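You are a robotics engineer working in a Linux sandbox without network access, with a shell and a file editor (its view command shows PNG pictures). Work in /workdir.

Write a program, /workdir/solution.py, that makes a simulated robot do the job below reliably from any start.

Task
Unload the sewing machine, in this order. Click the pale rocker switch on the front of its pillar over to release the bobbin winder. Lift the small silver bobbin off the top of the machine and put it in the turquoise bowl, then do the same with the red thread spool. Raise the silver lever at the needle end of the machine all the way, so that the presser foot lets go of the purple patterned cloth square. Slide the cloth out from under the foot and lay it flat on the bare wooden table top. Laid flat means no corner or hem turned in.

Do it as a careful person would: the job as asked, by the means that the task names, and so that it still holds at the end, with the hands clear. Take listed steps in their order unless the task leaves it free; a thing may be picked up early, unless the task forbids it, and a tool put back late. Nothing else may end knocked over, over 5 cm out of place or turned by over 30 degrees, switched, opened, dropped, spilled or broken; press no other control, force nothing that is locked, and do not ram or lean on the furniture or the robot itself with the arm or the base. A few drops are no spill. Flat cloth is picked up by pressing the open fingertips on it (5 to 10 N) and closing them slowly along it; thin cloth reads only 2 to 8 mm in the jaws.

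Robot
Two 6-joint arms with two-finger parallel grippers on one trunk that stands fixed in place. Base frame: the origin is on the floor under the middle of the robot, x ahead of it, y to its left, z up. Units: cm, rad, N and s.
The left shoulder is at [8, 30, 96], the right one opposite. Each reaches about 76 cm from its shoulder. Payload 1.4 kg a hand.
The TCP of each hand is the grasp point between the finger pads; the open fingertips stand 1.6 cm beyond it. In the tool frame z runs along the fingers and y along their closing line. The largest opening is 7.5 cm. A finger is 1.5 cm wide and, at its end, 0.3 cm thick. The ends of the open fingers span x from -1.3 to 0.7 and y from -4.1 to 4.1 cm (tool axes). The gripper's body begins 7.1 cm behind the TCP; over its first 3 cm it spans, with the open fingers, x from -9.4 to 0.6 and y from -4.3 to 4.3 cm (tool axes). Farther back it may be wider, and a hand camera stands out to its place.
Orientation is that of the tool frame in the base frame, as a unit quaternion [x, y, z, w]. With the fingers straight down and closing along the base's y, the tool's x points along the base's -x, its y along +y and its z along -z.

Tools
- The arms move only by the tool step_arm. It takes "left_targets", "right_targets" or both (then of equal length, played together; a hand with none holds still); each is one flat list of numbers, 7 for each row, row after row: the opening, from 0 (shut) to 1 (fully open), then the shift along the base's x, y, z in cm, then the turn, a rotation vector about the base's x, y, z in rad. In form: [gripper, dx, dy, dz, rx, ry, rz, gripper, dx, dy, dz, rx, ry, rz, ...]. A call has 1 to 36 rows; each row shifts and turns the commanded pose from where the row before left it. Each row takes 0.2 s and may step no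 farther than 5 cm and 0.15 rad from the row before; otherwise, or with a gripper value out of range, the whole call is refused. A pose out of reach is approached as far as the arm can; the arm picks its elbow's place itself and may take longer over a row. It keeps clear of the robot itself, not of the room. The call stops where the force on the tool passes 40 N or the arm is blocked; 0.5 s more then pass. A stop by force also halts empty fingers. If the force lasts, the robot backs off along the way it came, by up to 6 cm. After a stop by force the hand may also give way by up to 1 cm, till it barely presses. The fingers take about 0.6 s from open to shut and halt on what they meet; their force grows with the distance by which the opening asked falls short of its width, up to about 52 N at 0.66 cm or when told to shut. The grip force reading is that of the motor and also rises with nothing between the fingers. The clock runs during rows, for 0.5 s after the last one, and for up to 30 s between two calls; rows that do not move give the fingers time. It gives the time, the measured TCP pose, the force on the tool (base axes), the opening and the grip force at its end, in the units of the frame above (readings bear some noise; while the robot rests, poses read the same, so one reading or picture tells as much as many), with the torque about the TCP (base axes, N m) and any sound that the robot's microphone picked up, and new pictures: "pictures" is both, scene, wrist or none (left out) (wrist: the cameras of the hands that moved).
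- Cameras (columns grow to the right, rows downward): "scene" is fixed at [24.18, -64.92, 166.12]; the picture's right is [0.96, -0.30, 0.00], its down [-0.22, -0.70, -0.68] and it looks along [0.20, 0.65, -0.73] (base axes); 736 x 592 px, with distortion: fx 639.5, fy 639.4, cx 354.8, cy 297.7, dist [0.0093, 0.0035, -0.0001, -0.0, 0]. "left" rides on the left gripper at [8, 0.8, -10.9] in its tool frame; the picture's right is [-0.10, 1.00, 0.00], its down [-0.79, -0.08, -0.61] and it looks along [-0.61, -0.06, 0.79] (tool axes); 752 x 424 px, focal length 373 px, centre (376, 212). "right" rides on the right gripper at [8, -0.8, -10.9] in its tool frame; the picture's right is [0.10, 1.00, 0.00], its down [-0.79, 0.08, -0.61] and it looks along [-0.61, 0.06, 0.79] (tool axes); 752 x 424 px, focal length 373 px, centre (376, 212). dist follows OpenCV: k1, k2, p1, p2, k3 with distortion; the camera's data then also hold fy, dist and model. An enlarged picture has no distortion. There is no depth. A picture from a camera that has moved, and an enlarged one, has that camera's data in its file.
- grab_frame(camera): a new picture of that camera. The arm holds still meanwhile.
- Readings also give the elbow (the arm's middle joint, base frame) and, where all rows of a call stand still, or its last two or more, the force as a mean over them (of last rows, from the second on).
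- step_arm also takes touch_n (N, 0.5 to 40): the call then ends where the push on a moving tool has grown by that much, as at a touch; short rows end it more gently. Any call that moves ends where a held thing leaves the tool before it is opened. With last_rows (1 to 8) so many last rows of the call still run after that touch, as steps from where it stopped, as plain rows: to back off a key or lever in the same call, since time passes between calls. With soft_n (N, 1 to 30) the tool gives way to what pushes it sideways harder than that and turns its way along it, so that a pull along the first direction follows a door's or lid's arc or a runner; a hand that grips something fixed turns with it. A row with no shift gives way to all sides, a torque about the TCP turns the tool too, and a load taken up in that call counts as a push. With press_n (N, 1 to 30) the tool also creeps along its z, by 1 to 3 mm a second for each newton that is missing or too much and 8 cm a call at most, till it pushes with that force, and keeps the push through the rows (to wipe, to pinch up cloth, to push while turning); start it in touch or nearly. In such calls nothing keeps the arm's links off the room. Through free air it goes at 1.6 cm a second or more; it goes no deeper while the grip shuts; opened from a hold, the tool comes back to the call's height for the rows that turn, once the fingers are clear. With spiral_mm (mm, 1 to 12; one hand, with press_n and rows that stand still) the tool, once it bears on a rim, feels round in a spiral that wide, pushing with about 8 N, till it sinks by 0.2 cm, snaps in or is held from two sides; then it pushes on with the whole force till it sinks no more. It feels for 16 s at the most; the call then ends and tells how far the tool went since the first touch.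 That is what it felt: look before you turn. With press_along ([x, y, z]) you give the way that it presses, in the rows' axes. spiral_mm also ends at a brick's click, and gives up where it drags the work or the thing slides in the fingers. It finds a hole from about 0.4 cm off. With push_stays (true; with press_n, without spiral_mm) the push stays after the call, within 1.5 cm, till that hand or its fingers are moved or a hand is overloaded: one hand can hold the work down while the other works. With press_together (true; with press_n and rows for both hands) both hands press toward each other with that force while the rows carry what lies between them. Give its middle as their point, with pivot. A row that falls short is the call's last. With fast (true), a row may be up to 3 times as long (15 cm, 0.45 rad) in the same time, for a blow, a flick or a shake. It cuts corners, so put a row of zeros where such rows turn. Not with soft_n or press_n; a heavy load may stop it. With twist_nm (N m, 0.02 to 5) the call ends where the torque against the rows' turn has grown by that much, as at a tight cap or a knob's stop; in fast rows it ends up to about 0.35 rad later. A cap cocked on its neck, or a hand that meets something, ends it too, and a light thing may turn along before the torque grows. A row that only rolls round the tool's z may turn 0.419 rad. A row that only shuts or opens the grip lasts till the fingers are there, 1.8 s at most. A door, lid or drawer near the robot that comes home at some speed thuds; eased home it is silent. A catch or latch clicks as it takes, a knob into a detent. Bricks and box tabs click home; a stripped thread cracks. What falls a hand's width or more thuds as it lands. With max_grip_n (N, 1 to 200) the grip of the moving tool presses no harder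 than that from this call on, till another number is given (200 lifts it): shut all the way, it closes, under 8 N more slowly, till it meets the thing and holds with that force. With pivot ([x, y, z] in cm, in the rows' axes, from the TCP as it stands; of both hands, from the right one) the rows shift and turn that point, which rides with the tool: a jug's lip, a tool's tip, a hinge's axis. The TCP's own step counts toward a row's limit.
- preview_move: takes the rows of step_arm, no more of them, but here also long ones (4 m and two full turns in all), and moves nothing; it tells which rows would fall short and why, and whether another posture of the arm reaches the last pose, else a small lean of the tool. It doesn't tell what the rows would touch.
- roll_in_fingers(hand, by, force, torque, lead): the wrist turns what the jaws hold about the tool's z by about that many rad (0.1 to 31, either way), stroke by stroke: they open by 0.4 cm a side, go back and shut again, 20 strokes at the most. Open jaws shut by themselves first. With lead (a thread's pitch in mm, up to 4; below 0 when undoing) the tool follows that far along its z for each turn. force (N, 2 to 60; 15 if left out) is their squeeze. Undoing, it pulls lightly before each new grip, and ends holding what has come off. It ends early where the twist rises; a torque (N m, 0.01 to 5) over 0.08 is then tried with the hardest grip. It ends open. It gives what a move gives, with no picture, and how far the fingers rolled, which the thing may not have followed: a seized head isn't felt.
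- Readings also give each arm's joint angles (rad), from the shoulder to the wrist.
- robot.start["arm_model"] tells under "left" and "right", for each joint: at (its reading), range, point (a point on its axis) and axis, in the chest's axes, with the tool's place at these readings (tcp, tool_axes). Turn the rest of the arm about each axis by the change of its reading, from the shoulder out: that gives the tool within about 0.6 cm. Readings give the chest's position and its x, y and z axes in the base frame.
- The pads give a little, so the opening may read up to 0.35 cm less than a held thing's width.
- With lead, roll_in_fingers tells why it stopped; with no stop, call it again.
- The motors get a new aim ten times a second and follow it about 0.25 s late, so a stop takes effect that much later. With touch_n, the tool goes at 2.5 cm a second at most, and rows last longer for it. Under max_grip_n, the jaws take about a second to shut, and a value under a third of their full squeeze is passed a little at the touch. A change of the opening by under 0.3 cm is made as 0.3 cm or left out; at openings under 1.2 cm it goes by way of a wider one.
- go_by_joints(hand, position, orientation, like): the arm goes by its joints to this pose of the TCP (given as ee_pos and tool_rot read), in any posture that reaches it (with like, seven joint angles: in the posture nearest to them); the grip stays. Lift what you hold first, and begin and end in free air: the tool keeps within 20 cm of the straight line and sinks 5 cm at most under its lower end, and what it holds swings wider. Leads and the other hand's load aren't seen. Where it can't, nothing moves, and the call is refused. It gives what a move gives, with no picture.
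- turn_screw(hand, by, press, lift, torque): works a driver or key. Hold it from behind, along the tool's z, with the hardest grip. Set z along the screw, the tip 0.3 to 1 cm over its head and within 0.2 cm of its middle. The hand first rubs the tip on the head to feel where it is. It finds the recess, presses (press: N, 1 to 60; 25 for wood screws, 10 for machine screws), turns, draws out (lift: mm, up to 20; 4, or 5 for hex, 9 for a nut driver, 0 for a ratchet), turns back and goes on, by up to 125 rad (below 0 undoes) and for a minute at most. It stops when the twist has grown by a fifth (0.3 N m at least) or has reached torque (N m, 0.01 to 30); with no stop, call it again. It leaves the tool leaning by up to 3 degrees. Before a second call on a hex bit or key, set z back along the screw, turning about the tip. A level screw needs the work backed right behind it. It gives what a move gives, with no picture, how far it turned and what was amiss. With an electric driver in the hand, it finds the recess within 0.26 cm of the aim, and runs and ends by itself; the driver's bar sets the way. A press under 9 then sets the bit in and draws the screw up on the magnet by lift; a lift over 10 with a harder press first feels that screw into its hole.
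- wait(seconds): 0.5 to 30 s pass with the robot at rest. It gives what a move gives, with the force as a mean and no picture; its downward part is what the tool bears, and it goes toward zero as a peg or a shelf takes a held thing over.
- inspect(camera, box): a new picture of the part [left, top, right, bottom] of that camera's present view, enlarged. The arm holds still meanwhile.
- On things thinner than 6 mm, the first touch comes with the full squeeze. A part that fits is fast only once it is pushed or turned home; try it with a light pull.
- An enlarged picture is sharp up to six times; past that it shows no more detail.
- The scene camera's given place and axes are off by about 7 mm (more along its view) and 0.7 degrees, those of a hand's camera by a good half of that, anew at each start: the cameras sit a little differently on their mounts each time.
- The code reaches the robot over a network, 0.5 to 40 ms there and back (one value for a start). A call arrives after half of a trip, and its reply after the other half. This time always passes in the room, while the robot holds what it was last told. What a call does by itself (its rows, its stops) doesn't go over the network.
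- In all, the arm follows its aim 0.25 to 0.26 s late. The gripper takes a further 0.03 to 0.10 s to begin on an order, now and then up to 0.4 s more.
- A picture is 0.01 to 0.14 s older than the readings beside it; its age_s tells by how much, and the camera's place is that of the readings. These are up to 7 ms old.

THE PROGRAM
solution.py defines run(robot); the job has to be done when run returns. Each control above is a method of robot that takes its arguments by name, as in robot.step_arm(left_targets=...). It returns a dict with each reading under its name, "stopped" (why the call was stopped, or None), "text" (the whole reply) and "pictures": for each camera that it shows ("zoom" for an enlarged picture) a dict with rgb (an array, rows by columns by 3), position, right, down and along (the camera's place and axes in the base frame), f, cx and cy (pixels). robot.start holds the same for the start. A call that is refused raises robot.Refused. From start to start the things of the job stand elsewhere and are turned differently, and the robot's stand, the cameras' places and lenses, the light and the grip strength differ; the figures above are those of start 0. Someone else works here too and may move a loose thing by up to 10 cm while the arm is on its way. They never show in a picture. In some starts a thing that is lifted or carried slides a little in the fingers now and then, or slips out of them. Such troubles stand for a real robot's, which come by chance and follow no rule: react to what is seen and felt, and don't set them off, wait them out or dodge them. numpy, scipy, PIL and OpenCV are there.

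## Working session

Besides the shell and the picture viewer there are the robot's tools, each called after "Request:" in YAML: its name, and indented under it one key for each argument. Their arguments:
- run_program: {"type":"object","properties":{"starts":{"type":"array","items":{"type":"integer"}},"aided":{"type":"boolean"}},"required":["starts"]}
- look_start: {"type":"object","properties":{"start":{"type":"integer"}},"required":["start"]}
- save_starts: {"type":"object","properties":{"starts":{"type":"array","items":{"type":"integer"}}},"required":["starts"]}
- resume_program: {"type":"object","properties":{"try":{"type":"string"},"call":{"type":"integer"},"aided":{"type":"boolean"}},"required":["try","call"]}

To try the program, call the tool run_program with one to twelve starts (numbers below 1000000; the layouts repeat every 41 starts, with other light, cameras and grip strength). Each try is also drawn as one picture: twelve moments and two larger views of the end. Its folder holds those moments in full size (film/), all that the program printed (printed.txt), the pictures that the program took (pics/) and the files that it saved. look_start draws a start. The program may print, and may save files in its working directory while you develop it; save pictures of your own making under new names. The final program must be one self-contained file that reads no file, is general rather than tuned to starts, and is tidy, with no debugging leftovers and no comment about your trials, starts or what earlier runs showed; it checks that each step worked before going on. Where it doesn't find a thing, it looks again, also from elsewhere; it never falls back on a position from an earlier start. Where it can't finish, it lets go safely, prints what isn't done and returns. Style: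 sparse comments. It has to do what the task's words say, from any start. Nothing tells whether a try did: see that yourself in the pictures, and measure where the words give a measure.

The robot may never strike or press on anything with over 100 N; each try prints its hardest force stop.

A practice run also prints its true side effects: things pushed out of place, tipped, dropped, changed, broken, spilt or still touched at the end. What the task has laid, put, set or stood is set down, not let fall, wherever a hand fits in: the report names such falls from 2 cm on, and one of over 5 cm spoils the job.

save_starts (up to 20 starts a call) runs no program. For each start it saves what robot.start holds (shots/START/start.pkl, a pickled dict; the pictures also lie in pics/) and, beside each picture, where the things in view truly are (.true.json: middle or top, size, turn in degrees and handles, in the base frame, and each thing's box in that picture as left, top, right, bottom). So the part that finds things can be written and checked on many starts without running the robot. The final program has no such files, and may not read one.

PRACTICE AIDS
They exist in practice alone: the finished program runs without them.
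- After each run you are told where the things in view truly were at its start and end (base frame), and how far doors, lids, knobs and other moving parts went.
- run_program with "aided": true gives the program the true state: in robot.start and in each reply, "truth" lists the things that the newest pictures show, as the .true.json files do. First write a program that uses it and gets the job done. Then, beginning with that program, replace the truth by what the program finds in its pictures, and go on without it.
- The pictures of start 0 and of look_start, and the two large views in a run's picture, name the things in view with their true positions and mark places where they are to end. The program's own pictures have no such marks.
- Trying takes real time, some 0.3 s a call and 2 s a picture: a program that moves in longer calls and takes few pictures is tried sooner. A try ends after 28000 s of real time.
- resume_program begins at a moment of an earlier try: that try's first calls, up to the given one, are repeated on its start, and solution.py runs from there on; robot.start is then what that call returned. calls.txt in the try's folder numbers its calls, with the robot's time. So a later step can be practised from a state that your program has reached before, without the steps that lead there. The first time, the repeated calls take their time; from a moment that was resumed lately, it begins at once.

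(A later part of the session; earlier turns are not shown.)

View /workdir/view/a.png

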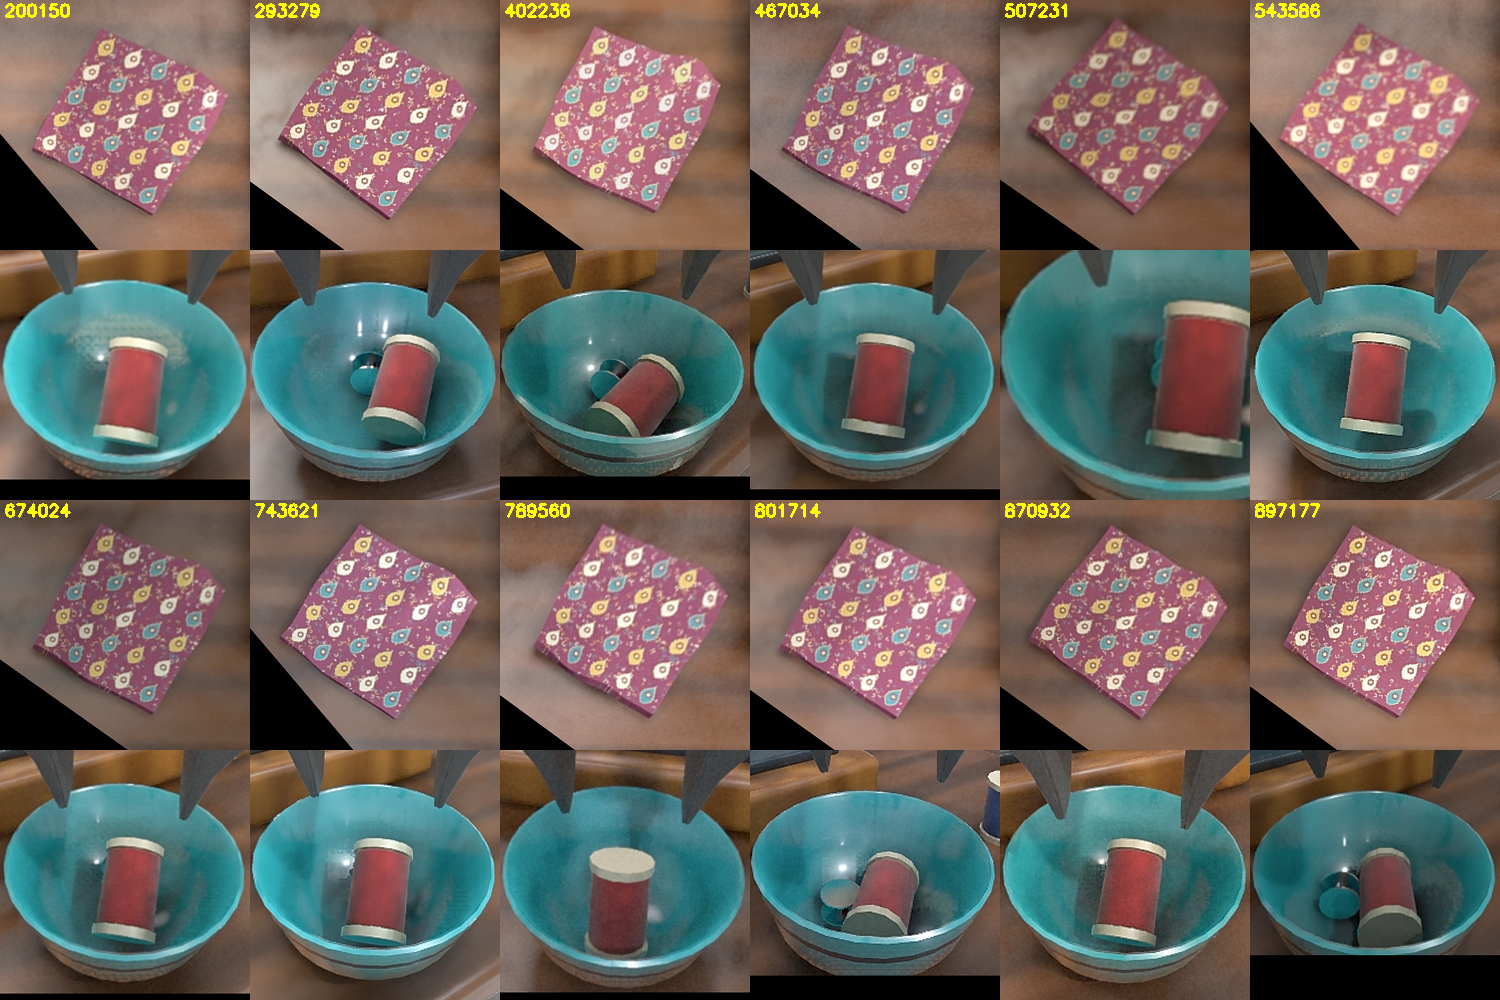

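Request:
run_program:
  starts: [357965,131114,869593,343391,186659,923050,292257,798529,163708,5909,224339,680189]

```text
start 357965: the program ran to its end; ended at 184 s after 128 calls; force stops 0; side effects: none; picture: runs/080_start357965/film.png
truly, at the start (base frame, cm): bobbin winder clutch middle [69.9, -15.0, 95.0], turned to 16.0 degrees (shut 0.0, open 16.0); bobbin middle [73.9, -13.1, 101.2], turned -135.0 degrees; turquoise bowl middle [49.9, -19.6, 78.5], turned -127.0 degrees; red thread spool middle [68.6, -7.8, 102.4], turned -135.0 degrees; presser foot lever middle [53.4, 9.1, 90.3], turned to 50.0 degrees (shut 0.0, open 50.0); unsewn pot holder middle [55.2, 3.2, 81.8], its own corners [[45.9, 3.6, 81.9], [54.7, -5.6, 81.8], [64.3, 2.8, 81.8], [55.5, 12.0, 81.8]], 100% lying open; mending table top [40.3, 21.9, 76.0], turned -45.0 degrees; iron heat dial middle [44.9, 35.7, 83.9], turned to 0.0 degrees (shut 0.0, open 270.0); iron middle [43.8, 36.8, 83.6], turned -45.0 degrees; presser foot middle [56.3, 5.4, 83.7], slid to 1.2 (shut 0.0, open 1.2); thread tension knob middle [52.8, 2.6, 94.5], turned to 0.0 degrees (shut 0.0, open 240.0); iron cord middle [32.4, 59.9, 80.9]; blue thread spool middle [70.7, -35.4, 78.2], turned -135.0 degrees; stitch length knob middle [69.4, -15.4, 89.0], turned to 0.0 degrees (shut 0.0, open 180.0); sewing machine middle [65.1, -4.2, 88.7], turned -45.0 degrees; thread drawer middle [69.6, -23.8, 62.8], slid to 0.0 (shut 0.0, open 32.8)
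truly, at the end (base frame, cm): bobbin winder clutch middle [69.9, -15.0, 95.1], turned to 0.0 degrees (shut 0.0, open 16.0); bobbin middle [51.9, -19.2, 77.4], turned -76.0 degrees; turquoise bowl middle [50.1, -19.6, 78.5], turned -130.0 degrees; red thread spool middle [49.7, -20.2, 78.8], turned -117.0 degrees; presser foot lever middle [52.8, 9.7, 92.0], turned to 0.0 degrees (shut 0.0, open 50.0); unsewn pot holder middle [37.9, 14.6, 76.4], its own corners [[30.0, 18.8, 76.4], [33.7, 6.8, 76.3], [45.7, 10.4, 76.3], [41.9, 22.3, 76.3]], 100% lying open; mending table top [40.3, 21.9, 76.0], turned -45.0 degrees; iron heat dial middle [44.9, 35.7, 83.9], turned to 0.0 degrees (shut 0.0, open 270.0); iron middle [43.8, 36.8, 83.6], turned -45.0 degrees; iron cord middle [32.4, 59.9, 80.9]; creased tea towel middle [1.6, 47.9, 77.5], its own corners [[-20.4, 51.4, 77.5], [3.3, 27.7, 77.5], [21.7, 43.7, 77.5], [-2.0, 67.4, 77.5]], 100% lying open; table ironing board middle [1.4, 48.1, 76.7], turned -45.0 degrees; thread tension knob middle [52.8, 2.6, 94.5], turned to 0.0 degrees (shut 0.0, open 240.0)
truly, parts that move: bobbin winder clutch turns from 0 (shut) to 16 (open) degrees: 16 at the start, -0 to 16 on the way, 0 at the end; presser foot lever turns from 0 (shut) to 50 (open) degrees: 50 at the start, -0 to 50 on the way, 0 at the end; iron heat dial turns from 0 (shut) to 270 (open) degrees: 0 at the start, 0 to 0 on the way, 0 at the end; presser foot slides from 0 (shut) to 12 (open) mm: 12 at the start, 0 to 12 on the way, 0 at the end; thread tension knob turns from 0 (shut) to 240 (open) degrees: 0 at the start, 0 to 0 on the way, 0 at the end; stitch length knob turns from 0 (shut) to 180 (open) degrees: 0 at the start, 0 to 0 on the way, 0 at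 the end; thread drawer slides from 0 (shut) to 328 (open) mm: 0 at the start, 0 to 0 on the way, 0 at the end; sewing machine flywheel turns from 0 (shut) to 360 (open) degrees: -0 at the start, -0 to -0 on the way, -0 at the end

start 131114: the program ran to its end; ended at 186 s after 129 calls; force stops 0; side effects: none; picture: runs/080_start131114/film.png
truly, at the start (base frame, cm): bobbin winder clutch middle [62.8, -15.0, 95.0], turned to 16.0 degrees (shut 0.0, open 16.0); bobbin middle [66.8, -13.1, 101.2], turned -135.0 degrees; turquoise bowl middle [52.8, -28.5, 78.5], turned 50.0 degrees; red thread spool middle [61.5, -7.8, 102.4], turned -135.0 degrees; presser foot lever middle [46.3, 9.1, 90.3], turned to 50.0 degrees (shut 0.0, open 50.0); unsewn pot holder middle [48.2, 3.2, 81.8], its own corners [[38.8, 3.6, 81.9], [47.7, -5.6, 81.8], [57.2, 2.8, 81.8], [48.4, 12.0, 81.8]], 100% lying open; mending table top [33.2, 21.9, 76.0], turned -45.0 degrees; iron heat dial middle [37.8, 35.7, 83.9], turned to 0.0 degrees (shut 0.0, open 270.0); iron middle [36.8, 36.8, 83.6], turned -45.0 degrees; blue thread spool middle [63.6, -35.4, 78.2], turned -135.0 degrees; stitch length knob middle [62.4, -15.4, 89.0], turned to 0.0 degrees (shut 0.0, open 180.0); presser foot middle [49.2, 5.4, 83.7], slid to 1.2 (shut 0.0, open 1.2); iron cord middle [25.3, 59.9, 80.9]; sewing machine middle [58.0, -4.2, 88.7], turned -45.0 degrees; thread tension knob middle [45.7, 2.6, 94.5], turned to 0.0 degrees (shut 0.0, open 240.0); sewing machine flywheel middle [70.4, -16.6, 96.5], turned to -0.0 degrees (shut 0.0, open 360.0)
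truly, at the end (base frame, cm): bobbin winder clutch middle [62.8, -15.0, 95.1], turned to 0.0 degrees (shut 0.0, open 16.0); bobbin middle [55.0, -28.3, 77.4], turned -87.0 degrees; turquoise bowl middle [53.1, -28.4, 78.5], turned 51.0 degrees; red thread spool middle [52.8, -28.7, 78.9], turned -133.0 degrees; presser foot lever middle [45.8, 9.7, 92.0], turned to 0.0 degrees (shut 0.0, open 50.0); unsewn pot holder middle [31.1, 15.2, 76.4], its own corners [[24.2, 20.8, 76.3], [25.6, 8.4, 76.3], [38.0, 9.6, 76.4], [36.6, 22.0, 76.3]], 100% lying open; mending table top [33.2, 21.9, 76.0], turned -45.0 degrees; iron heat dial middle [37.8, 35.7, 83.9], turned to 0.0 degrees (shut 0.0, open 270.0); iron middle [36.8, 36.8, 83.6], turned -45.0 degrees; iron cord middle [25.3, 59.9, 80.9]; thread tension knob middle [45.7, 2.6, 94.5], turned to 0.0 degrees (shut 0.0, open 240.0); presser foot middle [49.2, 5.4, 84.9], slid to 0.0 (shut 0.0, open 1.2)
truly, parts that move: bobbin winder clutch turns from 0 (shut) to 16 (open) degrees: 16 at the start, -0 to 16 on the way, 0 at the end; presser foot lever turns from 0 (shut) to 50 (open) degrees: 50 at the start, -0 to 50 on the way, 0 at the end; iron heat dial turns from 0 (shut) to 270 (open) degrees: 0 at the start, 0 to 0 on the way, 0 at the end; stitch length knob turns from 0 (shut) to 180 (open) degrees: 0 at the start, 0 to 0 on the way, 0 at the end; presser foot slides from 0 (shut) to 12 (open) mm: 12 at the start, 0 to 12 on the way, 0 at the end; thread tension knob turns from 0 (shut) to 240 (open) degrees: 0 at the start, 0 to 0 on the way, 0 at the end; sewing machine flywheel turns from 0 (shut) to 360 (open) degrees: -0 at the start, -0 to -0 on the way, -0 at the end; thread drawer slides from 0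 (shut) to 328 (open) mm: 0 at the start, 0 to 0 on the way, 0 at the end

start 869593: the program ran to its end; ended at 182 s after 123 calls; force stops 0; side effects: none; picture: runs/080_start869593/film.png
truly, at the start (base frame, cm): bobbin winder clutch middle [62.8, -15.0, 95.0], turned to 16.0 degrees (shut 0.0, open 16.0); bobbin middle [66.8, -13.1, 101.2], turned -135.0 degrees; turquoise bowl middle [49.9, -24.5, 78.5], turned -140.0 degrees; red thread spool middle [61.5, -7.8, 102.4], turned -135.0 degrees; presser foot lever middle [46.3, 9.1, 90.3], turned to 50.0 degrees (shut 0.0, open 50.0); unsewn pot holder middle [48.2, 3.2, 81.8], its own corners [[38.8, 3.6, 81.9], [47.7, -5.6, 81.8], [57.2, 2.8, 81.8], [48.4, 12.0, 81.8]], 100% lying open; mending table top [33.2, 21.9, 76.0], turned -45.0 degrees; iron heat dial middle [37.8, 35.7, 83.9], turned to 0.0 degrees (shut 0.0, open 270.0); iron middle [36.8, 36.8, 83.6], turned -45.0 degrees; blue thread spool middle [63.6, -35.4, 78.2], turned -135.0 degrees; stitch length knob middle [62.4, -15.4, 89.0], turned to 0.0 degrees (shut 0.0, open 180.0); presser foot middle [49.2, 5.4, 83.7], slid to 1.2 (shut 0.0, open 1.2); iron cord middle [25.3, 59.9, 80.9]; thread tension knob middle [45.7, 2.6, 94.5], turned to 0.0 degrees (shut 0.0, open 240.0); sewing machine middle [58.0, -4.2, 88.7], turned -45.0 degrees; sewing machine flywheel middle [70.4, -16.6, 96.5], turned to -0.0 degrees (shut 0.0, open 360.0)
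truly, at the end (base frame, cm): bobbin winder clutch middle [62.8, -15.0, 95.1], turned to 0.0 degrees (shut 0.0, open 16.0); bobbin middle [52.0, -24.4, 77.4], turned -82.0 degrees; turquoise bowl middle [50.1, -24.6, 78.5], turned -142.0 degrees; red thread spool middle [49.7, -25.1, 78.8], turned -125.0 degrees; presser foot lever middle [45.8, 9.7, 92.0], turned to 0.0 degrees (shut 0.0, open 50.0); unsewn pot holder middle [30.4, 14.0, 76.4], its own corners [[23.2, 19.0, 76.8], [25.4, 6.7, 76.3], [37.8, 9.1, 76.3], [35.3, 21.3, 76.3]], 100% lying open; mending table top [33.2, 21.9, 76.0], turned -45.0 degrees; iron heat dial middle [37.8, 35.7, 83.9], turned to 0.0 degrees (shut 0.0, open 270.0); iron middle [36.8, 36.8, 83.6], turned -45.0 degrees; iron plug middle [27.4, 67.0, 99.0], turned -45.0 degrees; iron cord middle [25.3, 59.9, 80.9]; thread tension knob middle [45.7, 2.6, 94.5], turned to 0.0 degrees (shut 0.0, open 240.0); presser foot middle [49.2, 5.4, 84.9], slid to 0.0 (shut 0.0, open 1.2)
truly, parts that move: bobbin winder clutch turns from 0 (shut) to 16 (open) degrees: 16 at the start, -0 to 16 on the way, 0 at the end; presser foot lever turns from 0 (shut) to 50 (open) degrees: 50 at the start, 0 to 50 on the way, 0 at the end; iron heat dial turns from 0 (shut) to 270 (open) degrees: 0 at the start, 0 to 0 on the way, 0 at the end; stitch length knob turns from 0 (shut) to 180 (open) degrees: 0 at the start, 0 to 0 on the way, 0 at the end; presser foot slides from 0 (shut) to 12 (open) mm: 12 at the start, 0 to 12 on the way, 0 at the end; thread tension knob turns from 0 (shut) to 240 (open) degrees: 0 at the start, 0 to 0 on the way, 0 at the end; sewing machine flywheel turns from 0 (shut) to 360 (open) degrees: -0 at the start, -0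 to -0 on the way, 0 at the end; thread drawer slides from 0 (shut) to 328 (open) mm: 0 at the start, 0 to 0 on the way, 0 at the end

start 343391: the program ran to its end; ended at 187 s after 134 calls; force stops 0; side effects: none; picture: runs/080_start343391/film.png
truly, at the start (base frame, cm): bobbin winder clutch middle [76.9, -22.1, 95.0], turned to 16.0 degrees (shut 0.0, open 16.0); bobbin middle [81.0, -20.2, 101.2], turned -135.0 degrees; turquoise bowl middle [59.8, -25.1, 78.5], turned 125.0 degrees; red thread spool middle [75.7, -14.8, 102.4], turned -135.0 degrees; presser foot lever middle [60.4, 2.1, 90.3], turned to 50.0 degrees (shut 0.0, open 50.0); unsewn pot holder middle [62.3, -3.8, 81.8], its own corners [[52.9, -3.5, 81.9], [61.8, -12.7, 81.8], [71.4, -4.3, 81.8], [62.5, 5.0, 81.8]], 100% lying open; mending table top [47.4, 14.8, 76.0], turned -45.0 degrees; iron heat dial middle [52.0, 28.6, 83.9], turned to 0.0 degrees (shut 0.0, open 270.0); iron middle [50.9, 29.7, 83.6], turned -45.0 degrees; iron cord middle [39.4, 52.8, 80.9]; thread tension knob middle [59.9, -4.5, 94.5], turned to 0.0 degrees (shut 0.0, open 240.0); creased tea towel middle [8.7, 40.8, 77.5], its own corners [[-13.3, 44.4, 77.5], [10.4, 20.7, 77.5], [28.8, 36.6, 77.5], [5.0, 60.4, 77.5]], 100% lying open; table ironing board middle [8.5, 41.0, 76.7], turned -45.0 degrees; presser foot middle [63.4, -1.7, 83.7], slid to 1.2 (shut 0.0, open 1.2); stitch length knob middle [76.5, -22.5, 89.0], turned to 0.0 degrees (shut 0.0, open 180.0); sewing machine middle [72.1, -11.3, 88.7], turned -45.0 degrees
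truly, at the end (base frame, cm): bobbin winder clutch middle [76.9, -22.1, 95.1], turned to 0.0 degrees (shut 0.0, open 16.0); bobbin middle [61.8, -24.1, 77.4], turned -84.0 degrees; turquoise bowl middle [60.1, -25.0, 78.5], turned 127.0 degrees; red thread spool middle [59.9, -26.0, 78.0], turned -103.0 degrees; presser foot lever middle [59.9, 2.6, 92.0], turned to 0.0 degrees (shut 0.0, open 50.0); unsewn pot holder middle [45.6, 8.1, 76.4], its own corners [[38.4, 13.4, 76.8], [40.3, 1.1, 76.3], [52.7, 2.7, 76.3], [50.8, 15.1, 76.3]], 100% lying open; mending table top [47.4, 14.8, 76.0], turned -45.0 degrees; iron plug middle [41.6, 60.0, 99.0], turned -45.0 degrees; creased tea towel middle [8.7, 40.8, 77.5], its own corners [[-13.3, 44.4, 77.5], [10.4, 20.7, 77.5], [28.8, 36.6, 77.5], [5.0, 60.4, 77.5]], 100% lying open; iron heat dial middle [52.0, 28.6, 83.9], turned to 0.0 degrees (shut 0.0, open 270.0); iron cord middle [39.4, 52.8, 80.9]; table ironing board middle [8.5, 41.0, 76.7], turned -45.0 degrees; iron middle [50.9, 29.7, 83.6], turned -45.0 degrees
truly, parts that move: bobbin winder clutch turns from 0 (shut) to 16 (open) degrees: 16 at the start, -0 to 16 on the way, 0 at the end; presser foot lever turns from 0 (shut) to 50 (open) degrees: 50 at the start, -0 to 50 on the way, 0 at the end; iron heat dial turns from 0 (shut) to 270 (open) degrees: 0 at the start, 0 to 0 on the way, 0 at the end; thread tension knob turns from 0 (shut) to 240 (open) degrees: 0 at the start, 0 to 0 on the way, 0 at the end; presser foot slides from 0 (shut) to 12 (open) mm: 12 at the start, -0 to 12 on the way, 0 at the end; stitch length knob turns from 0 (shut) to 180 (open) degrees: 0 at the start, 0 to 0 on the way, 0 at the end; sewing machine flywheel turns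 from 0 (shut) to 360 (open) degrees: -0 at the start, -0 to -0 on the way, -0 at the end; sewing machine crank turns from 0 (shut) to 360 (open) degrees: -0 at the start, -0 to -0 on the way, -0 at the end

start 186659: the program ran to its end; ended at 186 s after 131 calls; force stops 0; side effects: none; picture: runs/080_start186659/film.png
truly, at the start (base frame, cm): bobbin winder clutch middle [69.9, -22.1, 95.0], turned to 16.0 degrees (shut 0.0, open 16.0); bobbin middle [73.9, -20.2, 101.2], turned -135.0 degrees; turquoise bowl middle [61.8, -33.9, 78.5], turned 144.0 degrees; red thread spool middle [68.6, -14.8, 102.4], turned -135.0 degrees; presser foot lever middle [53.4, 2.1, 90.3], turned to 50.0 degrees (shut 0.0, open 50.0); unsewn pot holder middle [55.2, -3.8, 81.8], its own corners [[45.9, -3.5, 81.9], [54.7, -12.7, 81.8], [64.3, -4.3, 81.8], [55.5, 5.0, 81.8]], 100% lying open; mending table top [40.3, 14.8, 76.0], turned -45.0 degrees; iron heat dial middle [44.9, 28.6, 83.9], turned to 0.0 degrees (shut 0.0, open 270.0); iron middle [43.8, 29.7, 83.6], turned -45.0 degrees; iron cord middle [32.4, 52.8, 80.9]; thread tension knob middle [52.8, -4.5, 94.5], turned to 0.0 degrees (shut 0.0, open 240.0); stitch length knob middle [69.4, -22.5, 89.0], turned to 0.0 degrees (shut 0.0, open 180.0); sewing machine middle [65.1, -11.3, 88.7], turned -45.0 degrees; creased tea towel middle [1.6, 40.8, 77.5], its own corners [[-20.4, 44.4, 77.5], [3.3, 20.7, 77.5], [21.7, 36.6, 77.5], [-2.0, 60.4, 77.5]], 100% lying open; presser foot middle [56.3, -1.7, 83.7], slid to 1.2 (shut 0.0, open 1.2); table ironing board middle [1.4, 41.0, 76.7], turned -45.0 degrees
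truly, at the end (base frame, cm): bobbin winder clutch middle [69.9, -22.1, 95.1], turned to 0.0 degrees (shut 0.0, open 16.0); turquoise bowl middle [61.9, -33.9, 78.5], turned 144.0 degrees; red thread spool middle [62.2, -34.5, 78.9], turned -97.0 degrees; presser foot lever middle [52.8, 2.6, 92.0], turned to 0.0 degrees (shut 0.0, open 50.0); unsewn pot holder middle [38.0, 8.0, 76.4], its own corners [[30.5, 12.4, 76.5], [33.5, 0.5, 76.3], [45.5, 3.3, 76.3], [42.5, 15.5, 76.3]], 100% lying open; mending table top [40.3, 14.8, 76.0], turned -45.0 degrees; iron plug middle [34.5, 60.0, 99.0], turned -45.0 degrees; iron heat dial middle [44.9, 28.6, 83.9], turned to 0.0 degrees (shut 0.0, open 270.0); iron cord middle [32.4, 52.8, 80.9]; iron middle [43.8, 29.7, 83.6], turned -45.0 degrees; creased tea towel middle [1.6, 40.8, 77.5], its own corners [[-20.4, 44.4, 77.5], [3.3, 20.7, 77.5], [21.7, 36.6, 77.5], [-2.0, 60.4, 77.5]], 100% lying open; table ironing board middle [1.4, 41.0, 76.7], turned -45.0 degrees
truly, parts that move: bobbin winder clutch turns from 0 (shut) to 16 (open) degrees: 16 at the start, -0 to 16 on the way, 0 at the end; presser foot lever turns from 0 (shut) to 50 (open) degrees: 50 at the start, -0 to 50 on the way, 0 at the end; iron heat dial turns from 0 (shut) to 270 (open) degrees: 0 at the start, 0 to 0 on the way, 0 at the end; thread tension knob turns from 0 (shut) to 240 (open) degrees: 0 at the start, 0 to 0 on the way, 0 at the end; stitch length knob turns from 0 (shut) to 180 (open) degrees: 0 at the start, 0 to 0 on the way, 0 at the end; presser foot slides from 0 (shut) to 12 (open) mm: 12 at the start, 0 to 12 on the way, 0 at the end; sewing machine flywheel turns from 0 (shut) to 360 (open) degrees: -0 at the start,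 -0 to -0 on the way, 0 at the end; sewing machine crank turns from 0 (shut) to 360 (open) degrees: -0 at the start, -0 to -0 on the way, 0 at the end

start 923050: the program ran to its end; ended at 190 s after 132 calls; force stops 0; side effects: none; picture: runs/080_start923050/film.png
truly, at the start (base frame, cm): bobbin winder clutch middle [69.9, -15.0, 95.0], turned to 16.0 degrees (shut 0.0, open 16.0); bobbin middle [73.9, -13.1, 101.2], turned -135.0 degrees; turquoise bowl middle [59.7, -27.0, 78.5], turned 29.0 degrees; red thread spool middle [68.6, -7.8, 102.4], turned -135.0 degrees; presser foot lever middle [53.4, 9.1, 90.3], turned to 50.0 degrees (shut 0.0, open 50.0); unsewn pot holder middle [55.2, 3.2, 81.8], its own corners [[45.9, 3.6, 81.9], [54.7, -5.6, 81.8], [64.3, 2.8, 81.8], [55.5, 12.0, 81.8]], 100% lying open; mending table top [40.3, 21.9, 76.0], turned -45.0 degrees; iron heat dial middle [44.9, 35.7, 83.9], turned to 0.0 degrees (shut 0.0, open 270.0); iron middle [43.8, 36.8, 83.6], turned -45.0 degrees; presser foot middle [56.3, 5.4, 83.7], slid to 1.2 (shut 0.0, open 1.2); thread tension knob middle [52.8, 2.6, 94.5], turned to 0.0 degrees (shut 0.0, open 240.0); iron cord middle [32.4, 59.9, 80.9]; stitch length knob middle [69.4, -15.4, 89.0], turned to 0.0 degrees (shut 0.0, open 180.0); blue thread spool middle [70.7, -35.4, 78.2], turned -135.0 degrees; sewing machine middle [65.1, -4.2, 88.7], turned -45.0 degrees; thread drawer middle [69.6, -23.8, 62.8], slid to 0.0 (shut 0.0, open 32.8)
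truly, at the end (base frame, cm): bobbin winder clutch middle [69.9, -15.0, 95.1], turned to 0.0 degrees (shut 0.0, open 16.0); turquoise bowl middle [59.7, -27.0, 78.5], turned 29.0 degrees; red thread spool middle [60.8, -27.5, 78.9], turned -85.0 degrees; presser foot lever middle [52.8, 9.7, 92.0], turned to 0.0 degrees (shut 0.0, open 50.0); unsewn pot holder middle [37.7, 15.2, 76.4], its own corners [[29.7, 19.2, 76.6], [33.6, 7.5, 76.3], [45.6, 11.3, 76.4], [41.7, 23.0, 76.3]], 100% lying open; mending table top [40.3, 21.9, 76.0], turned -45.0 degrees; iron heat dial middle [44.9, 35.7, 83.9], turned to 0.0 degrees (shut 0.0, open 270.0); iron middle [43.8, 36.8, 83.6], turned -45.0 degrees; iron plug middle [34.5, 67.0, 99.0], turned -45.0 degrees; iron cord middle [32.4, 59.9, 80.9]; creased tea towel middle [1.6, 47.9, 77.5], its own corners [[-20.4, 51.4, 77.5], [3.3, 27.7, 77.5], [21.7, 43.7, 77.5], [-2.0, 67.4, 77.5]], 100% lying open; table ironing board middle [1.4, 48.1, 76.7], turned -45.0 degrees; thread tension knob middle [52.8, 2.6, 94.5], turned to 0.0 degrees (shut 0.0, open 240.0)
truly, parts that move: bobbin winder clutch turns from 0 (shut) to 16 (open) degrees: 16 at the start, -0 to 16 on the way, 0 at the end; presser foot lever turns from 0 (shut) to 50 (open) degrees: 50 at the start, -0 to 50 on the way, 0 at the end; iron heat dial turns from 0 (shut) to 270 (open) degrees: 0 at the start, 0 to 0 on the way, 0 at the end; presser foot slides from 0 (shut) to 12 (open) mm: 12 at the start, -0 to 12 on the way, 0 at the end; thread tension knob turns from 0 (shut) to 240 (open) degrees: 0 at the start, 0 to 0 on the way, 0 at the end; stitch length knob turns from 0 (shut) to 180 (open) degrees: 0 at the start, 0 to 0 on the way, 0 at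 the end; thread drawer slides from 0 (shut) to 328 (open) mm: 0 at the start, 0 to 0 on the way, 0 at the end; sewing machine flywheel turns from 0 (shut) to 360 (open) degrees: -0 at the start, -0 to -0 on the way, 0 at the end

start 292257: the program ran to its end; ended at 212 s after 143 calls; force stops 0; side effects: none; picture: runs/080_start292257/film.png
truly, at the start (base frame, cm): bobbin winder clutch middle [76.9, -22.1, 95.0], turned to 16.0 degrees (shut 0.0, open 16.0); bobbin middle [81.0, -20.2, 101.2], turned -135.0 degrees; turquoise bowl middle [58.5, -26.3, 78.5], turned -24.0 degrees; red thread spool middle [75.7, -14.8, 102.4], turned -135.0 degrees; presser foot lever middle [60.4, 2.1, 90.3], turned to 50.0 degrees (shut 0.0, open 50.0); unsewn pot holder middle [62.3, -3.8, 81.8], its own corners [[52.9, -3.5, 81.9], [61.8, -12.7, 81.8], [71.4, -4.3, 81.8], [62.5, 5.0, 81.8]], 100% lying open; mending table top [47.4, 14.8, 76.0], turned -45.0 degrees; iron heat dial middle [52.0, 28.6, 83.9], turned to 0.0 degrees (shut 0.0, open 270.0); iron middle [50.9, 29.7, 83.6], turned -45.0 degrees; iron cord middle [39.4, 52.8, 80.9]; thread tension knob middle [59.9, -4.5, 94.5], turned to 0.0 degrees (shut 0.0, open 240.0); creased tea towel middle [8.7, 40.8, 77.5], its own corners [[-13.3, 44.4, 77.5], [10.4, 20.7, 77.5], [28.8, 36.6, 77.5], [5.0, 60.4, 77.5]], 100% lying open; table ironing board middle [8.5, 41.0, 76.7], turned -45.0 degrees; presser foot middle [63.4, -1.7, 83.7], slid to 1.2 (shut 0.0, open 1.2); sewing machine middle [72.1, -11.3, 88.7], turned -45.0 degrees; blue thread spool middle [77.8, -42.4, 78.2], turned -135.0 degrees
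truly, at the end (base frame, cm): bobbin winder clutch middle [76.9, -22.1, 95.1], turned to 0.0 degrees (shut 0.0, open 16.0); bobbin middle [60.3, -25.4, 77.4], turned -97.0 degrees; turquoise bowl middle [58.8, -26.2, 78.5], turned -23.0 degrees; red thread spool middle [58.4, -27.2, 78.0], turned -113.0 degrees; presser foot lever middle [59.9, 2.6, 92.0], turned to 0.0 degrees (shut 0.0, open 50.0); unsewn pot holder middle [45.0, 7.6, 76.4], its own corners [[37.1, 11.6, 76.7], [41.0, -0.2, 76.3], [52.9, 3.6, 76.3], [48.8, 15.5, 76.3]], 100% lying open; mending table top [47.4, 14.8, 76.0], turned -45.0 degrees; creased tea towel middle [8.7, 40.8, 77.5], its own corners [[-13.3, 44.4, 77.5], [10.4, 20.7, 77.5], [28.8, 36.6, 77.5], [5.0, 60.4, 77.5]], 100% lying open; iron cord middle [39.4, 52.8, 80.9]; iron heat dial middle [52.0, 28.6, 83.9], turned to 0.0 degrees (shut 0.0, open 270.0); table ironing board middle [8.5, 41.0, 76.7], turned -45.0 degrees; iron middle [50.9, 29.7, 83.6], turned -45.0 degrees
truly, parts that move: bobbin winder clutch turns from 0 (shut) to 16 (open) degrees: 16 at the start, 0 to 16 on the way, 0 at the end; presser foot lever turns from 0 (shut) to 50 (open) degrees: 50 at the start, -0 to 50 on the way, 0 at the end; iron heat dial turns from 0 (shut) to 270 (open) degrees: 0 at the start, 0 to 0 on the way, 0 at the end; thread tension knob turns from 0 (shut) to 240 (open) degrees: 0 at the start, 0 to 0 on the way, 0 at the end; presser foot slides from 0 (shut) to 12 (open) mm: 12 at the start, 0 to 12 on the way, 0 at the end; sewing machine flywheel turns from 0 (shut) to 360 (open) degrees: -0 at the start, -0 to -0 on the way, 0 at the end; sewing machine crank turns from 0 (shut) to 360 (open) degrees: -0 at the start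, -0 to -0 on the way, 0 at the end; stitch length knob turns from 0 (shut) to 180 (open) degrees: 0 at the start, 0 to 0 on the way, 0 at the end

start 798529: the program ran to its end; ended at 240 s after 154 calls; force stops 0; side effects: none; picture: runs/080_start798529/film.png
truly, at the start (base frame, cm): bobbin winder clutch middle [76.9, -22.1, 95.0], turned to 16.0 degrees (shut 0.0, open 16.0); bobbin middle [81.0, -20.2, 101.2], turned -135.0 degrees; turquoise bowl middle [62.6, -29.6, 78.5], turned 165.0 degrees; red thread spool middle [75.7, -14.8, 102.4], turned -135.0 degrees; presser foot lever middle [60.4, 2.1, 90.3], turned to 50.0 degrees (shut 0.0, open 50.0); unsewn pot holder middle [62.3, -3.8, 81.8], its own corners [[52.9, -3.5, 81.9], [61.8, -12.7, 81.8], [71.4, -4.3, 81.8], [62.5, 5.0, 81.8]], 100% lying open; mending table top [47.4, 14.8, 76.0], turned -45.0 degrees; iron heat dial middle [52.0, 28.6, 83.9], turned to 0.0 degrees (shut 0.0, open 270.0); iron middle [50.9, 29.7, 83.6], turned -45.0 degrees; iron cord middle [39.4, 52.8, 80.9]; iron plug middle [41.6, 60.0, 99.0], turned -45.0 degrees; thread tension knob middle [59.9, -4.5, 94.5], turned to 0.0 degrees (shut 0.0, open 240.0); creased tea towel middle [8.7, 40.8, 77.5], its own corners [[-13.3, 44.4, 77.5], [10.4, 20.7, 77.5], [28.8, 36.6, 77.5], [5.0, 60.4, 77.5]], 100% lying open; table ironing board middle [8.5, 41.0, 76.7], turned -45.0 degrees; presser foot middle [63.4, -1.7, 83.7], slid to 1.2 (shut 0.0, open 1.2); stitch length knob middle [76.5, -22.5, 89.0], turned to 0.0 degrees (shut 0.0, open 180.0)
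truly, at the end (base frame, cm): bobbin winder clutch middle [76.9, -22.1, 95.1], turned to 0.0 degrees (shut 0.0, open 16.0); bobbin middle [64.5, -29.5, 77.4], turned -88.0 degrees; turquoise bowl middle [62.6, -29.7, 78.5], turned 165.0 degrees; red thread spool middle [62.2, -29.7, 78.8], turned -144.0 degrees; presser foot lever middle [59.9, 2.6, 92.0], turned to 0.0 degrees (shut 0.0, open 50.0); unsewn pot holder middle [42.4, 8.0, 76.4], its own corners [[35.9, 14.3, 76.3], [36.2, 1.9, 76.3], [48.8, 1.9, 76.3], [48.3, 14.4, 76.3]], 100% lying open; mending table top [47.4, 14.8, 76.0], turned -45.0 degrees; iron plug middle [41.6, 60.0, 99.0], turned -45.0 degrees; iron cord middle [39.4, 52.8, 80.9]; iron heat dial middle [52.0, 28.6, 83.9], turned to 0.0 degrees (shut 0.0, open 270.0); creased tea towel middle [8.7, 40.8, 77.5], its own corners [[-13.3, 44.4, 77.5], [10.4, 20.7, 77.5], [28.8, 36.6, 77.5], [5.0, 60.4, 77.5]], 100% lying open; table ironing board middle [8.5, 41.0, 76.7], turned -45.0 degrees; iron middle [50.9, 29.7, 83.6], turned -45.0 degrees
truly, parts that move: bobbin winder clutch turns from 0 (shut) to 16 (open) degrees: 16 at the start, -0 to 16 on the way, 0 at the end; presser foot lever turns from 0 (shut) to 50 (open) degrees: 50 at the start, -0 to 50 on the way, 0 at the end; iron heat dial turns from 0 (shut) to 270 (open) degrees: 0 at the start, 0 to 0 on the way, 0 at the end; thread tension knob turns from 0 (shut) to 240 (open) degrees: 0 at the start, 0 to 0 on the way, 0 at the end; presser foot slides from 0 (shut) to 12 (open) mm: 12 at the start, -0 to 12 on the way, 0 at the end; stitch length knob turns from 0 (shut) to 180 (open) degrees: 0 at the start, 0 to 0 on the way, 0 at the end; sewing machine flywheel turns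 from 0 (shut) to 360 (open) degrees: -0 at the start, -0 to -0 on the way, -0 at the end; sewing machine crank turns from 0 (shut) to 360 (open) degrees: -0 at the start, -0 to -0 on the way, -0 at the end

start 163708: the program ran to its end; ended at 191 s after 135 calls; force stops 0; side effects: none; picture: runs/080_start163708/film.png
truly, at the start (base frame, cm): bobbin winder clutch middle [69.9, -15.0, 95.0], turned to 16.0 degrees (shut 0.0, open 16.0); bobbin middle [73.9, -13.1, 101.2], turned -135.0 degrees; turquoise bowl middle [61.7, -30.8, 78.5], turned -119.0 degrees; red thread spool middle [68.6, -7.8, 102.4], turned -135.0 degrees; presser foot lever middle [53.4, 9.1, 90.3], turned to 50.0 degrees (shut 0.0, open 50.0); unsewn pot holder middle [55.2, 3.2, 81.8], its own corners [[45.9, 3.6, 81.9], [54.7, -5.6, 81.8], [64.3, 2.8, 81.8], [55.5, 12.0, 81.8]], 100% lying open; mending table top [40.3, 21.9, 76.0], turned -45.0 degrees; iron heat dial middle [44.9, 35.7, 83.9], turned to 0.0 degrees (shut 0.0, open 270.0); iron middle [43.8, 36.8, 83.6], turned -45.0 degrees; presser foot middle [56.3, 5.4, 83.7], slid to 1.2 (shut 0.0, open 1.2); thread tension knob middle [52.8, 2.6, 94.5], turned to 0.0 degrees (shut 0.0, open 240.0); blue thread spool middle [70.7, -35.4, 78.2], turned -135.0 degrees; sewing machine middle [65.1, -4.2, 88.7], turned -45.0 degrees; thread drawer middle [69.6, -23.8, 62.8], slid to 0.0 (shut 0.0, open 32.8); sewing machine flywheel middle [77.4, -16.6, 96.5], turned to -0.0 degrees (shut 0.0, open 360.0); sewing machine crank middle [82.0, -21.2, 91.2], turned to -0.0 degrees (shut 0.0, open 360.0)
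truly, at the end (base frame, cm): bobbin winder clutch middle [69.9, -15.0, 95.1], turned to 0.0 degrees (shut 0.0, open 16.0); bobbin middle [63.6, -30.9, 77.4], turned -97.0 degrees; turquoise bowl middle [61.8, -30.8, 78.5], turned -119.0 degrees; red thread spool middle [61.2, -31.0, 78.8], turned -145.0 degrees; presser foot lever middle [52.8, 9.7, 92.0], turned to 0.0 degrees (shut 0.0, open 50.0); unsewn pot holder middle [38.1, 14.5, 76.4], its own corners [[30.1, 18.4, 76.7], [34.4, 6.6, 76.3], [46.2, 11.1, 76.3], [41.8, 22.4, 76.3]], 100% lying open; mending table top [40.3, 21.9, 76.0], turned -45.0 degrees; iron heat dial middle [44.9, 35.7, 83.9], turned to 0.0 degrees (shut 0.0, open 270.0); iron middle [43.8, 36.8, 83.6], turned -45.0 degrees; iron cord middle [32.4, 59.9, 80.9]; creased tea towel middle [1.6, 47.9, 77.5], its own corners [[-20.4, 51.4, 77.5], [3.3, 27.7, 77.5], [21.7, 43.7, 77.5], [-2.0, 67.4, 77.5]], 100% lying open; table ironing board middle [1.4, 48.1, 76.7], turned -45.0 degrees; thread tension knob middle [52.8, 2.6, 94.5], turned to 0.0 degrees (shut 0.0, open 240.0)
truly, parts that move: bobbin winder clutch turns from 0 (shut) to 16 (open) degrees: 16 at the start, -0 to 16 on the way, 0 at the end; presser foot lever turns from 0 (shut) to 50 (open) degrees: 50 at the start, -0 to 50 on the way, 0 at the end; iron heat dial turns from 0 (shut) to 270 (open) degrees: 0 at the start, 0 to 0 on the way, 0 at the end; presser foot slides from 0 (shut) to 12 (open) mm: 12 at the start, 0 to 12 on the way, 0 at the end; thread tension knob turns from 0 (shut) to 240 (open) degrees: 0 at the start, 0 to 0 on the way, 0 at the end; thread drawer slides from 0 (shut) to 328 (open) mm: 0 at the start, 0 to 0 on the way, 0 at the end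; sewing machine flywheel turns from 0 (shut) to 360 (open) degrees: -0 at the start, -0 to -0 on the way, 0 at the end; sewing machine crank turns from 0 (shut) to 360 (open) degrees: -0 at the start, -0 to -0 on the way, 0 at the end

start 5909: the program ran to its end; ended at 196 s after 142 calls; force stops 0; side effects: none; picture: runs/080_start5909/film.png
truly, at the start (base frame, cm): bobbin winder clutch middle [69.9, -15.0, 95.0], turned to 16.0 degrees (shut 0.0, open 16.0); bobbin middle [73.9, -13.1, 101.2], turned -135.0 degrees; turquoise bowl middle [54.7, -24.4, 78.5], turned -139.0 degrees; red thread spool middle [68.6, -7.8, 102.4], turned -135.0 degrees; presser foot lever middle [53.4, 9.1, 90.3], turned to 50.0 degrees (shut 0.0, open 50.0); unsewn pot holder middle [55.2, 3.2, 81.8], its own corners [[45.9, 3.6, 81.9], [54.7, -5.6, 81.8], [64.3, 2.8, 81.8], [55.5, 12.0, 81.8]], 100% lying open; mending table top [40.3, 21.9, 76.0], turned -45.0 degrees; iron heat dial middle [44.9, 35.7, 83.9], turned to 0.0 degrees (shut 0.0, open 270.0); iron middle [43.8, 36.8, 83.6], turned -45.0 degrees; presser foot middle [56.3, 5.4, 83.7], slid to 1.2 (shut 0.0, open 1.2); thread tension knob middle [52.8, 2.6, 94.5], turned to 0.0 degrees (shut 0.0, open 240.0); blue thread spool middle [70.7, -35.4, 78.2], turned -135.0 degrees; sewing machine middle [65.1, -4.2, 88.7], turned -45.0 degrees; thread drawer middle [69.6, -23.8, 62.8], slid to 0.0 (shut 0.0, open 32.8); sewing machine flywheel middle [77.4, -16.6, 96.5], turned to -0.0 degrees (shut 0.0, open 360.0); sewing machine crank middle [82.0, -21.2, 91.2], turned to -0.0 degrees (shut 0.0, open 360.0)
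truly, at the end (base frame, cm): bobbin winder clutch middle [69.9, -15.0, 95.1], turned to 0.0 degrees (shut 0.0, open 16.0); bobbin middle [56.8, -24.2, 77.4], turned -82.0 degrees; turquoise bowl middle [54.9, -24.5, 78.5], turned -139.0 degrees; red thread spool middle [54.6, -24.8, 78.9], turned -133.0 degrees; presser foot lever middle [52.8, 9.7, 92.0], turned to 0.0 degrees (shut 0.0, open 50.0); unsewn pot holder middle [38.5, 15.9, 76.4], its own corners [[30.8, 20.4, 76.4], [33.8, 8.4, 76.3], [46.0, 11.1, 76.3], [43.0, 23.3, 76.3]], 100% lying open; mending table top [40.3, 21.9, 76.0], turned -45.0 degrees; iron heat dial middle [44.9, 35.7, 83.9], turned to 0.0 degrees (shut 0.0, open 270.0); iron middle [43.8, 36.8, 83.6], turned -45.0 degrees; iron cord middle [32.4, 59.9, 80.9]; creased tea towel middle [1.6, 47.9, 77.5], its own corners [[-20.4, 51.4, 77.5], [3.3, 27.7, 77.5], [21.7, 43.7, 77.5], [-2.0, 67.4, 77.5]], 100% lying open; table ironing board middle [1.4, 48.1, 76.7], turned -45.0 degrees; thread tension knob middle [52.8, 2.6, 94.5], turned to 0.0 degrees (shut 0.0, open 240.0)
truly, parts that move: bobbin winder clutch turns from 0 (shut) to 16 (open) degrees: 16 at the start, -0 to 16 on the way, 0 at the end; presser foot lever turns from 0 (shut) to 50 (open) degrees: 50 at the start, -0 to 50 on the way, 0 at the end; iron heat dial turns from 0 (shut) to 270 (open) degrees: 0 at the start, 0 to 0 on the way, 0 at the end; presser foot slides from 0 (shut) to 12 (open) mm: 12 at the start, 0 to 12 on the way, 0 at the end; thread tension knob turns from 0 (shut) to 240 (open) degrees: 0 at the start, 0 to 0 on the way, 0 at the end; thread drawer slides from 0 (shut) to 328 (open) mm: 0 at the start, 0 to 0 on the way, 0 at the end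; sewing machine flywheel turns from 0 (shut) to 360 (open) degrees: -0 at the start, -0 to -0 on the way, 0 at the end; sewing machine crank turns from 0 (shut) to 360 (open) degrees: -0 at the start, -0 to -0 on the way, 0 at the end

start 224339: the program ran to its end; ended at 185 s after 128 calls; force stops 0; side effects: none; picture: runs/080_start224339/film.png
truly, at the start (base frame, cm): bobbin winder clutch middle [69.9, -7.9, 95.0], turned to 16.0 degrees (shut 0.0, open 16.0); bobbin middle [73.9, -6.0, 101.2], turned -135.0 degrees; turquoise bowl middle [55.2, -16.8, 78.5], turned -41.0 degrees; red thread spool middle [68.6, -0.7, 102.4], turned -135.0 degrees; presser foot lever middle [53.4, 16.2, 90.3], turned to 50.0 degrees (shut 0.0, open 50.0); unsewn pot holder middle [55.2, 10.3, 81.8], its own corners [[45.9, 10.7, 81.9], [54.7, 1.4, 81.8], [64.3, 9.9, 81.8], [55.5, 19.1, 81.8]], 100% lying open; mending table top [40.3, 29.0, 76.0], turned -45.0 degrees; iron heat dial middle [44.9, 42.8, 83.9], turned to 0.0 degrees (shut 0.0, open 270.0); iron middle [43.8, 43.8, 83.6], turned -45.0 degrees; presser foot middle [56.3, 12.5, 83.7], slid to 1.2 (shut 0.0, open 1.2); thread tension knob middle [52.8, 9.7, 94.5], turned to 0.0 degrees (shut 0.0, open 240.0); blue thread spool middle [70.7, -28.3, 78.2], turned -135.0 degrees; stitch length knob middle [69.4, -8.3, 89.0], turned to 0.0 degrees (shut 0.0, open 180.0); sewing machine middle [65.1, 2.8, 88.7], turned -45.0 degrees; iron cord middle [32.4, 66.9, 80.9]; thread drawer middle [69.6, -16.7, 62.8], slid to 0.0 (shut 0.0, open 32.8)
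truly, at the end (base frame, cm): bobbin winder clutch middle [69.9, -7.9, 95.1], turned to 0.0 degrees (shut 0.0, open 16.0); bobbin middle [57.1, -15.7, 77.4], turned -73.0 degrees; turquoise bowl middle [55.5, -16.8, 78.5], turned -44.0 degrees; red thread spool middle [55.5, -17.9, 78.1], turned -98.0 degrees; presser foot lever middle [52.8, 16.8, 92.0], turned to 0.0 degrees (shut 0.0, open 50.0); unsewn pot holder middle [38.6, 22.5, 76.4], its own corners [[31.7, 28.2, 76.8], [32.9, 15.9, 76.3], [45.3, 16.7, 76.3], [44.1, 29.2, 76.3]], 100% lying open; mending table top [40.3, 29.0, 76.0], turned -45.0 degrees; iron heat dial middle [44.9, 42.8, 83.9], turned to 0.0 degrees (shut 0.0, open 270.0); iron middle [43.8, 43.8, 83.6], turned -45.0 degrees; thread tension knob middle [52.8, 9.7, 94.5], turned to 0.0 degrees (shut 0.0, open 240.0); iron cord middle [32.4, 66.9, 80.9]; presser foot middle [56.3, 12.5, 84.9], slid to 0.0 (shut 0.0, open 1.2); creased tea towel middle [1.6, 54.9, 77.5], its own corners [[-20.4, 58.5, 77.5], [3.3, 34.8, 77.5], [21.7, 50.7, 77.5], [-2.0, 74.5, 77.5]], 100% lying open; table ironing board middle [1.4, 55.2, 76.7], turned -45.0 degrees
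truly, parts that move: bobbin winder clutch turns from 0 (shut) to 16 (open) degrees: 16 at the start, -0 to 16 on the way, 0 at the end; presser foot lever turns from 0 (shut) to 50 (open) degrees: 50 at the start, -0 to 50 on the way, 0 at the end; iron heat dial turns from 0 (shut) to 270 (open) degrees: 0 at the start, 0 to 0 on the way, 0 at the end; presser foot slides from 0 (shut) to 12 (open) mm: 12 at the start, 0 to 12 on the way, 0 at the end; thread tension knob turns from 0 (shut) to 240 (open) degrees: 0 at the start, 0 to 0 on the way, 0 at the end; stitch length knob turns from 0 (shut) to 180 (open) degrees: 0 at the start, 0 to 0 on the way, 0 at the end; thread drawer slides from 0 (shut) to 328 (open) mm: 0 at the start, 0 to 0 on the way, 0 at the end; sewing machine flywheel turns from 0 (shut) to 360 (open) degrees: -0 at the start, -0 to -0 on the way, 0 at the end

start 680189: the program ran to its end; ended at 181 s after 125 calls; force stops 0; side effects: none; picture: runs/080_start680189/film.png
truly, at the start (base frame, cm): bobbin winder clutch middle [76.9, -15.0, 95.0], turned to 16.0 degrees (shut 0.0, open 16.0); bobbin middle [81.0, -13.1, 101.2], turned -135.0 degrees; turquoise bowl middle [61.9, -19.6, 78.5], turned 35.0 degrees; red thread spool middle [75.7, -7.8, 102.4], turned -135.0 degrees; presser foot lever middle [60.4, 9.1, 90.3], turned to 50.0 degrees (shut 0.0, open 50.0); unsewn pot holder middle [62.3, 3.2, 81.8], its own corners [[52.9, 3.6, 81.9], [61.8, -5.6, 81.8], [71.4, 2.8, 81.8], [62.5, 12.0, 81.8]], 100% lying open; mending table top [47.4, 21.9, 76.0], turned -45.0 degrees; iron heat dial middle [52.0, 35.7, 83.9], turned to 0.0 degrees (shut 0.0, open 270.0); iron middle [50.9, 36.8, 83.6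], turned -45.0 degrees; iron cord middle [39.4, 59.9, 80.9]; presser foot middle [63.4, 5.4, 83.7], slid to 1.2 (shut 0.0, open 1.2); thread tension knob middle [59.9, 2.6, 94.5], turned to 0.0 degrees (shut 0.0, open 240.0); creased tea towel middle [8.7, 47.9, 77.5], its own corners [[-13.3, 51.4, 77.5], [10.4, 27.7, 77.5], [28.8, 43.7, 77.5], [5.0, 67.4, 77.5]], 100% lying open; table ironing board middle [8.5, 48.1, 76.7], turned -45.0 degrees; stitch length knob middle [76.5, -15.4, 89.0], turned to 0.0 degrees (shut 0.0, open 180.0); blue thread spool middle [77.8, -35.4, 78.2], turned -135.0 degrees
truly, at the end (base frame, cm): bobbin winder clutch middle [76.9, -15.0, 95.1], turned to 0.0 degrees (shut 0.0, open 16.0); bobbin middle [63.8, -18.9, 77.4], turned -77.0 degrees; turquoise bowl middle [61.9, -19.6, 78.5], turned 35.0 degrees; red thread spool middle [61.1, -19.9, 78.6], turned -143.0 degrees; presser foot lever middle [59.9, 9.7, 92.0], turned to 0.0 degrees (shut 0.0, open 50.0); unsewn pot holder middle [45.6, 15.5, 76.4], its own corners [[38.0, 20.2, 76.8], [40.7, 8.1, 76.3], [53.1, 10.6, 76.3], [50.2, 22.8, 76.3]], 100% lying open; mending table top [47.4, 21.9, 76.0], turned -45.0 degrees; iron heat dial middle [52.0, 35.7, 83.9], turned to 0.0 degrees (shut 0.0, open 270.0); iron plug middle [41.6, 67.0, 99.0], turned -45.0 degrees; creased tea towel middle [8.7, 47.9, 77.5], its own corners [[-13.3, 51.4, 77.5], [10.4, 27.7, 77.5], [28.8, 43.7, 77.5], [5.0, 67.4, 77.5]], 100% lying open; iron middle [50.9, 36.8, 83.6], turned -45.0 degrees; table ironing board middle [8.5, 48.1, 76.7], turned -45.0 degrees; iron cord middle [39.4, 59.9, 80.9]
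truly, parts that move: bobbin winder clutch turns from 0 (shut) to 16 (open) degrees: 16 at the start, -0 to 16 on the way, 0 at the end; presser foot lever turns from 0 (shut) to 50 (open) degrees: 50 at the start, -0 to 50 on the way, 0 at the end; iron heat dial turns from 0 (shut) to 270 (open) degrees: 0 at the start, 0 to 0 on the way, 0 at the end; presser foot slides from 0 (shut) to 12 (open) mm: 12 at the start, 0 to 12 on the way, 0 at the end; thread tension knob turns from 0 (shut) to 240 (open) degrees: 0 at the start, 0 to 0 on the way, 0 at the end; stitch length knob turns from 0 (shut) to 180 (open) degrees: 0 at the start, 0 to 0 on the way, 0 at the end; sewing machine flywheel turns from 0 (shut) to 360 (open) degrees: -0 at the start, -0 to -0 on the way, 0 at the end; sewing machine crank turns from 0 (shut) to 360 (open) degrees: -0 at the start, -0 to -0 on the way, 0 at the end
```

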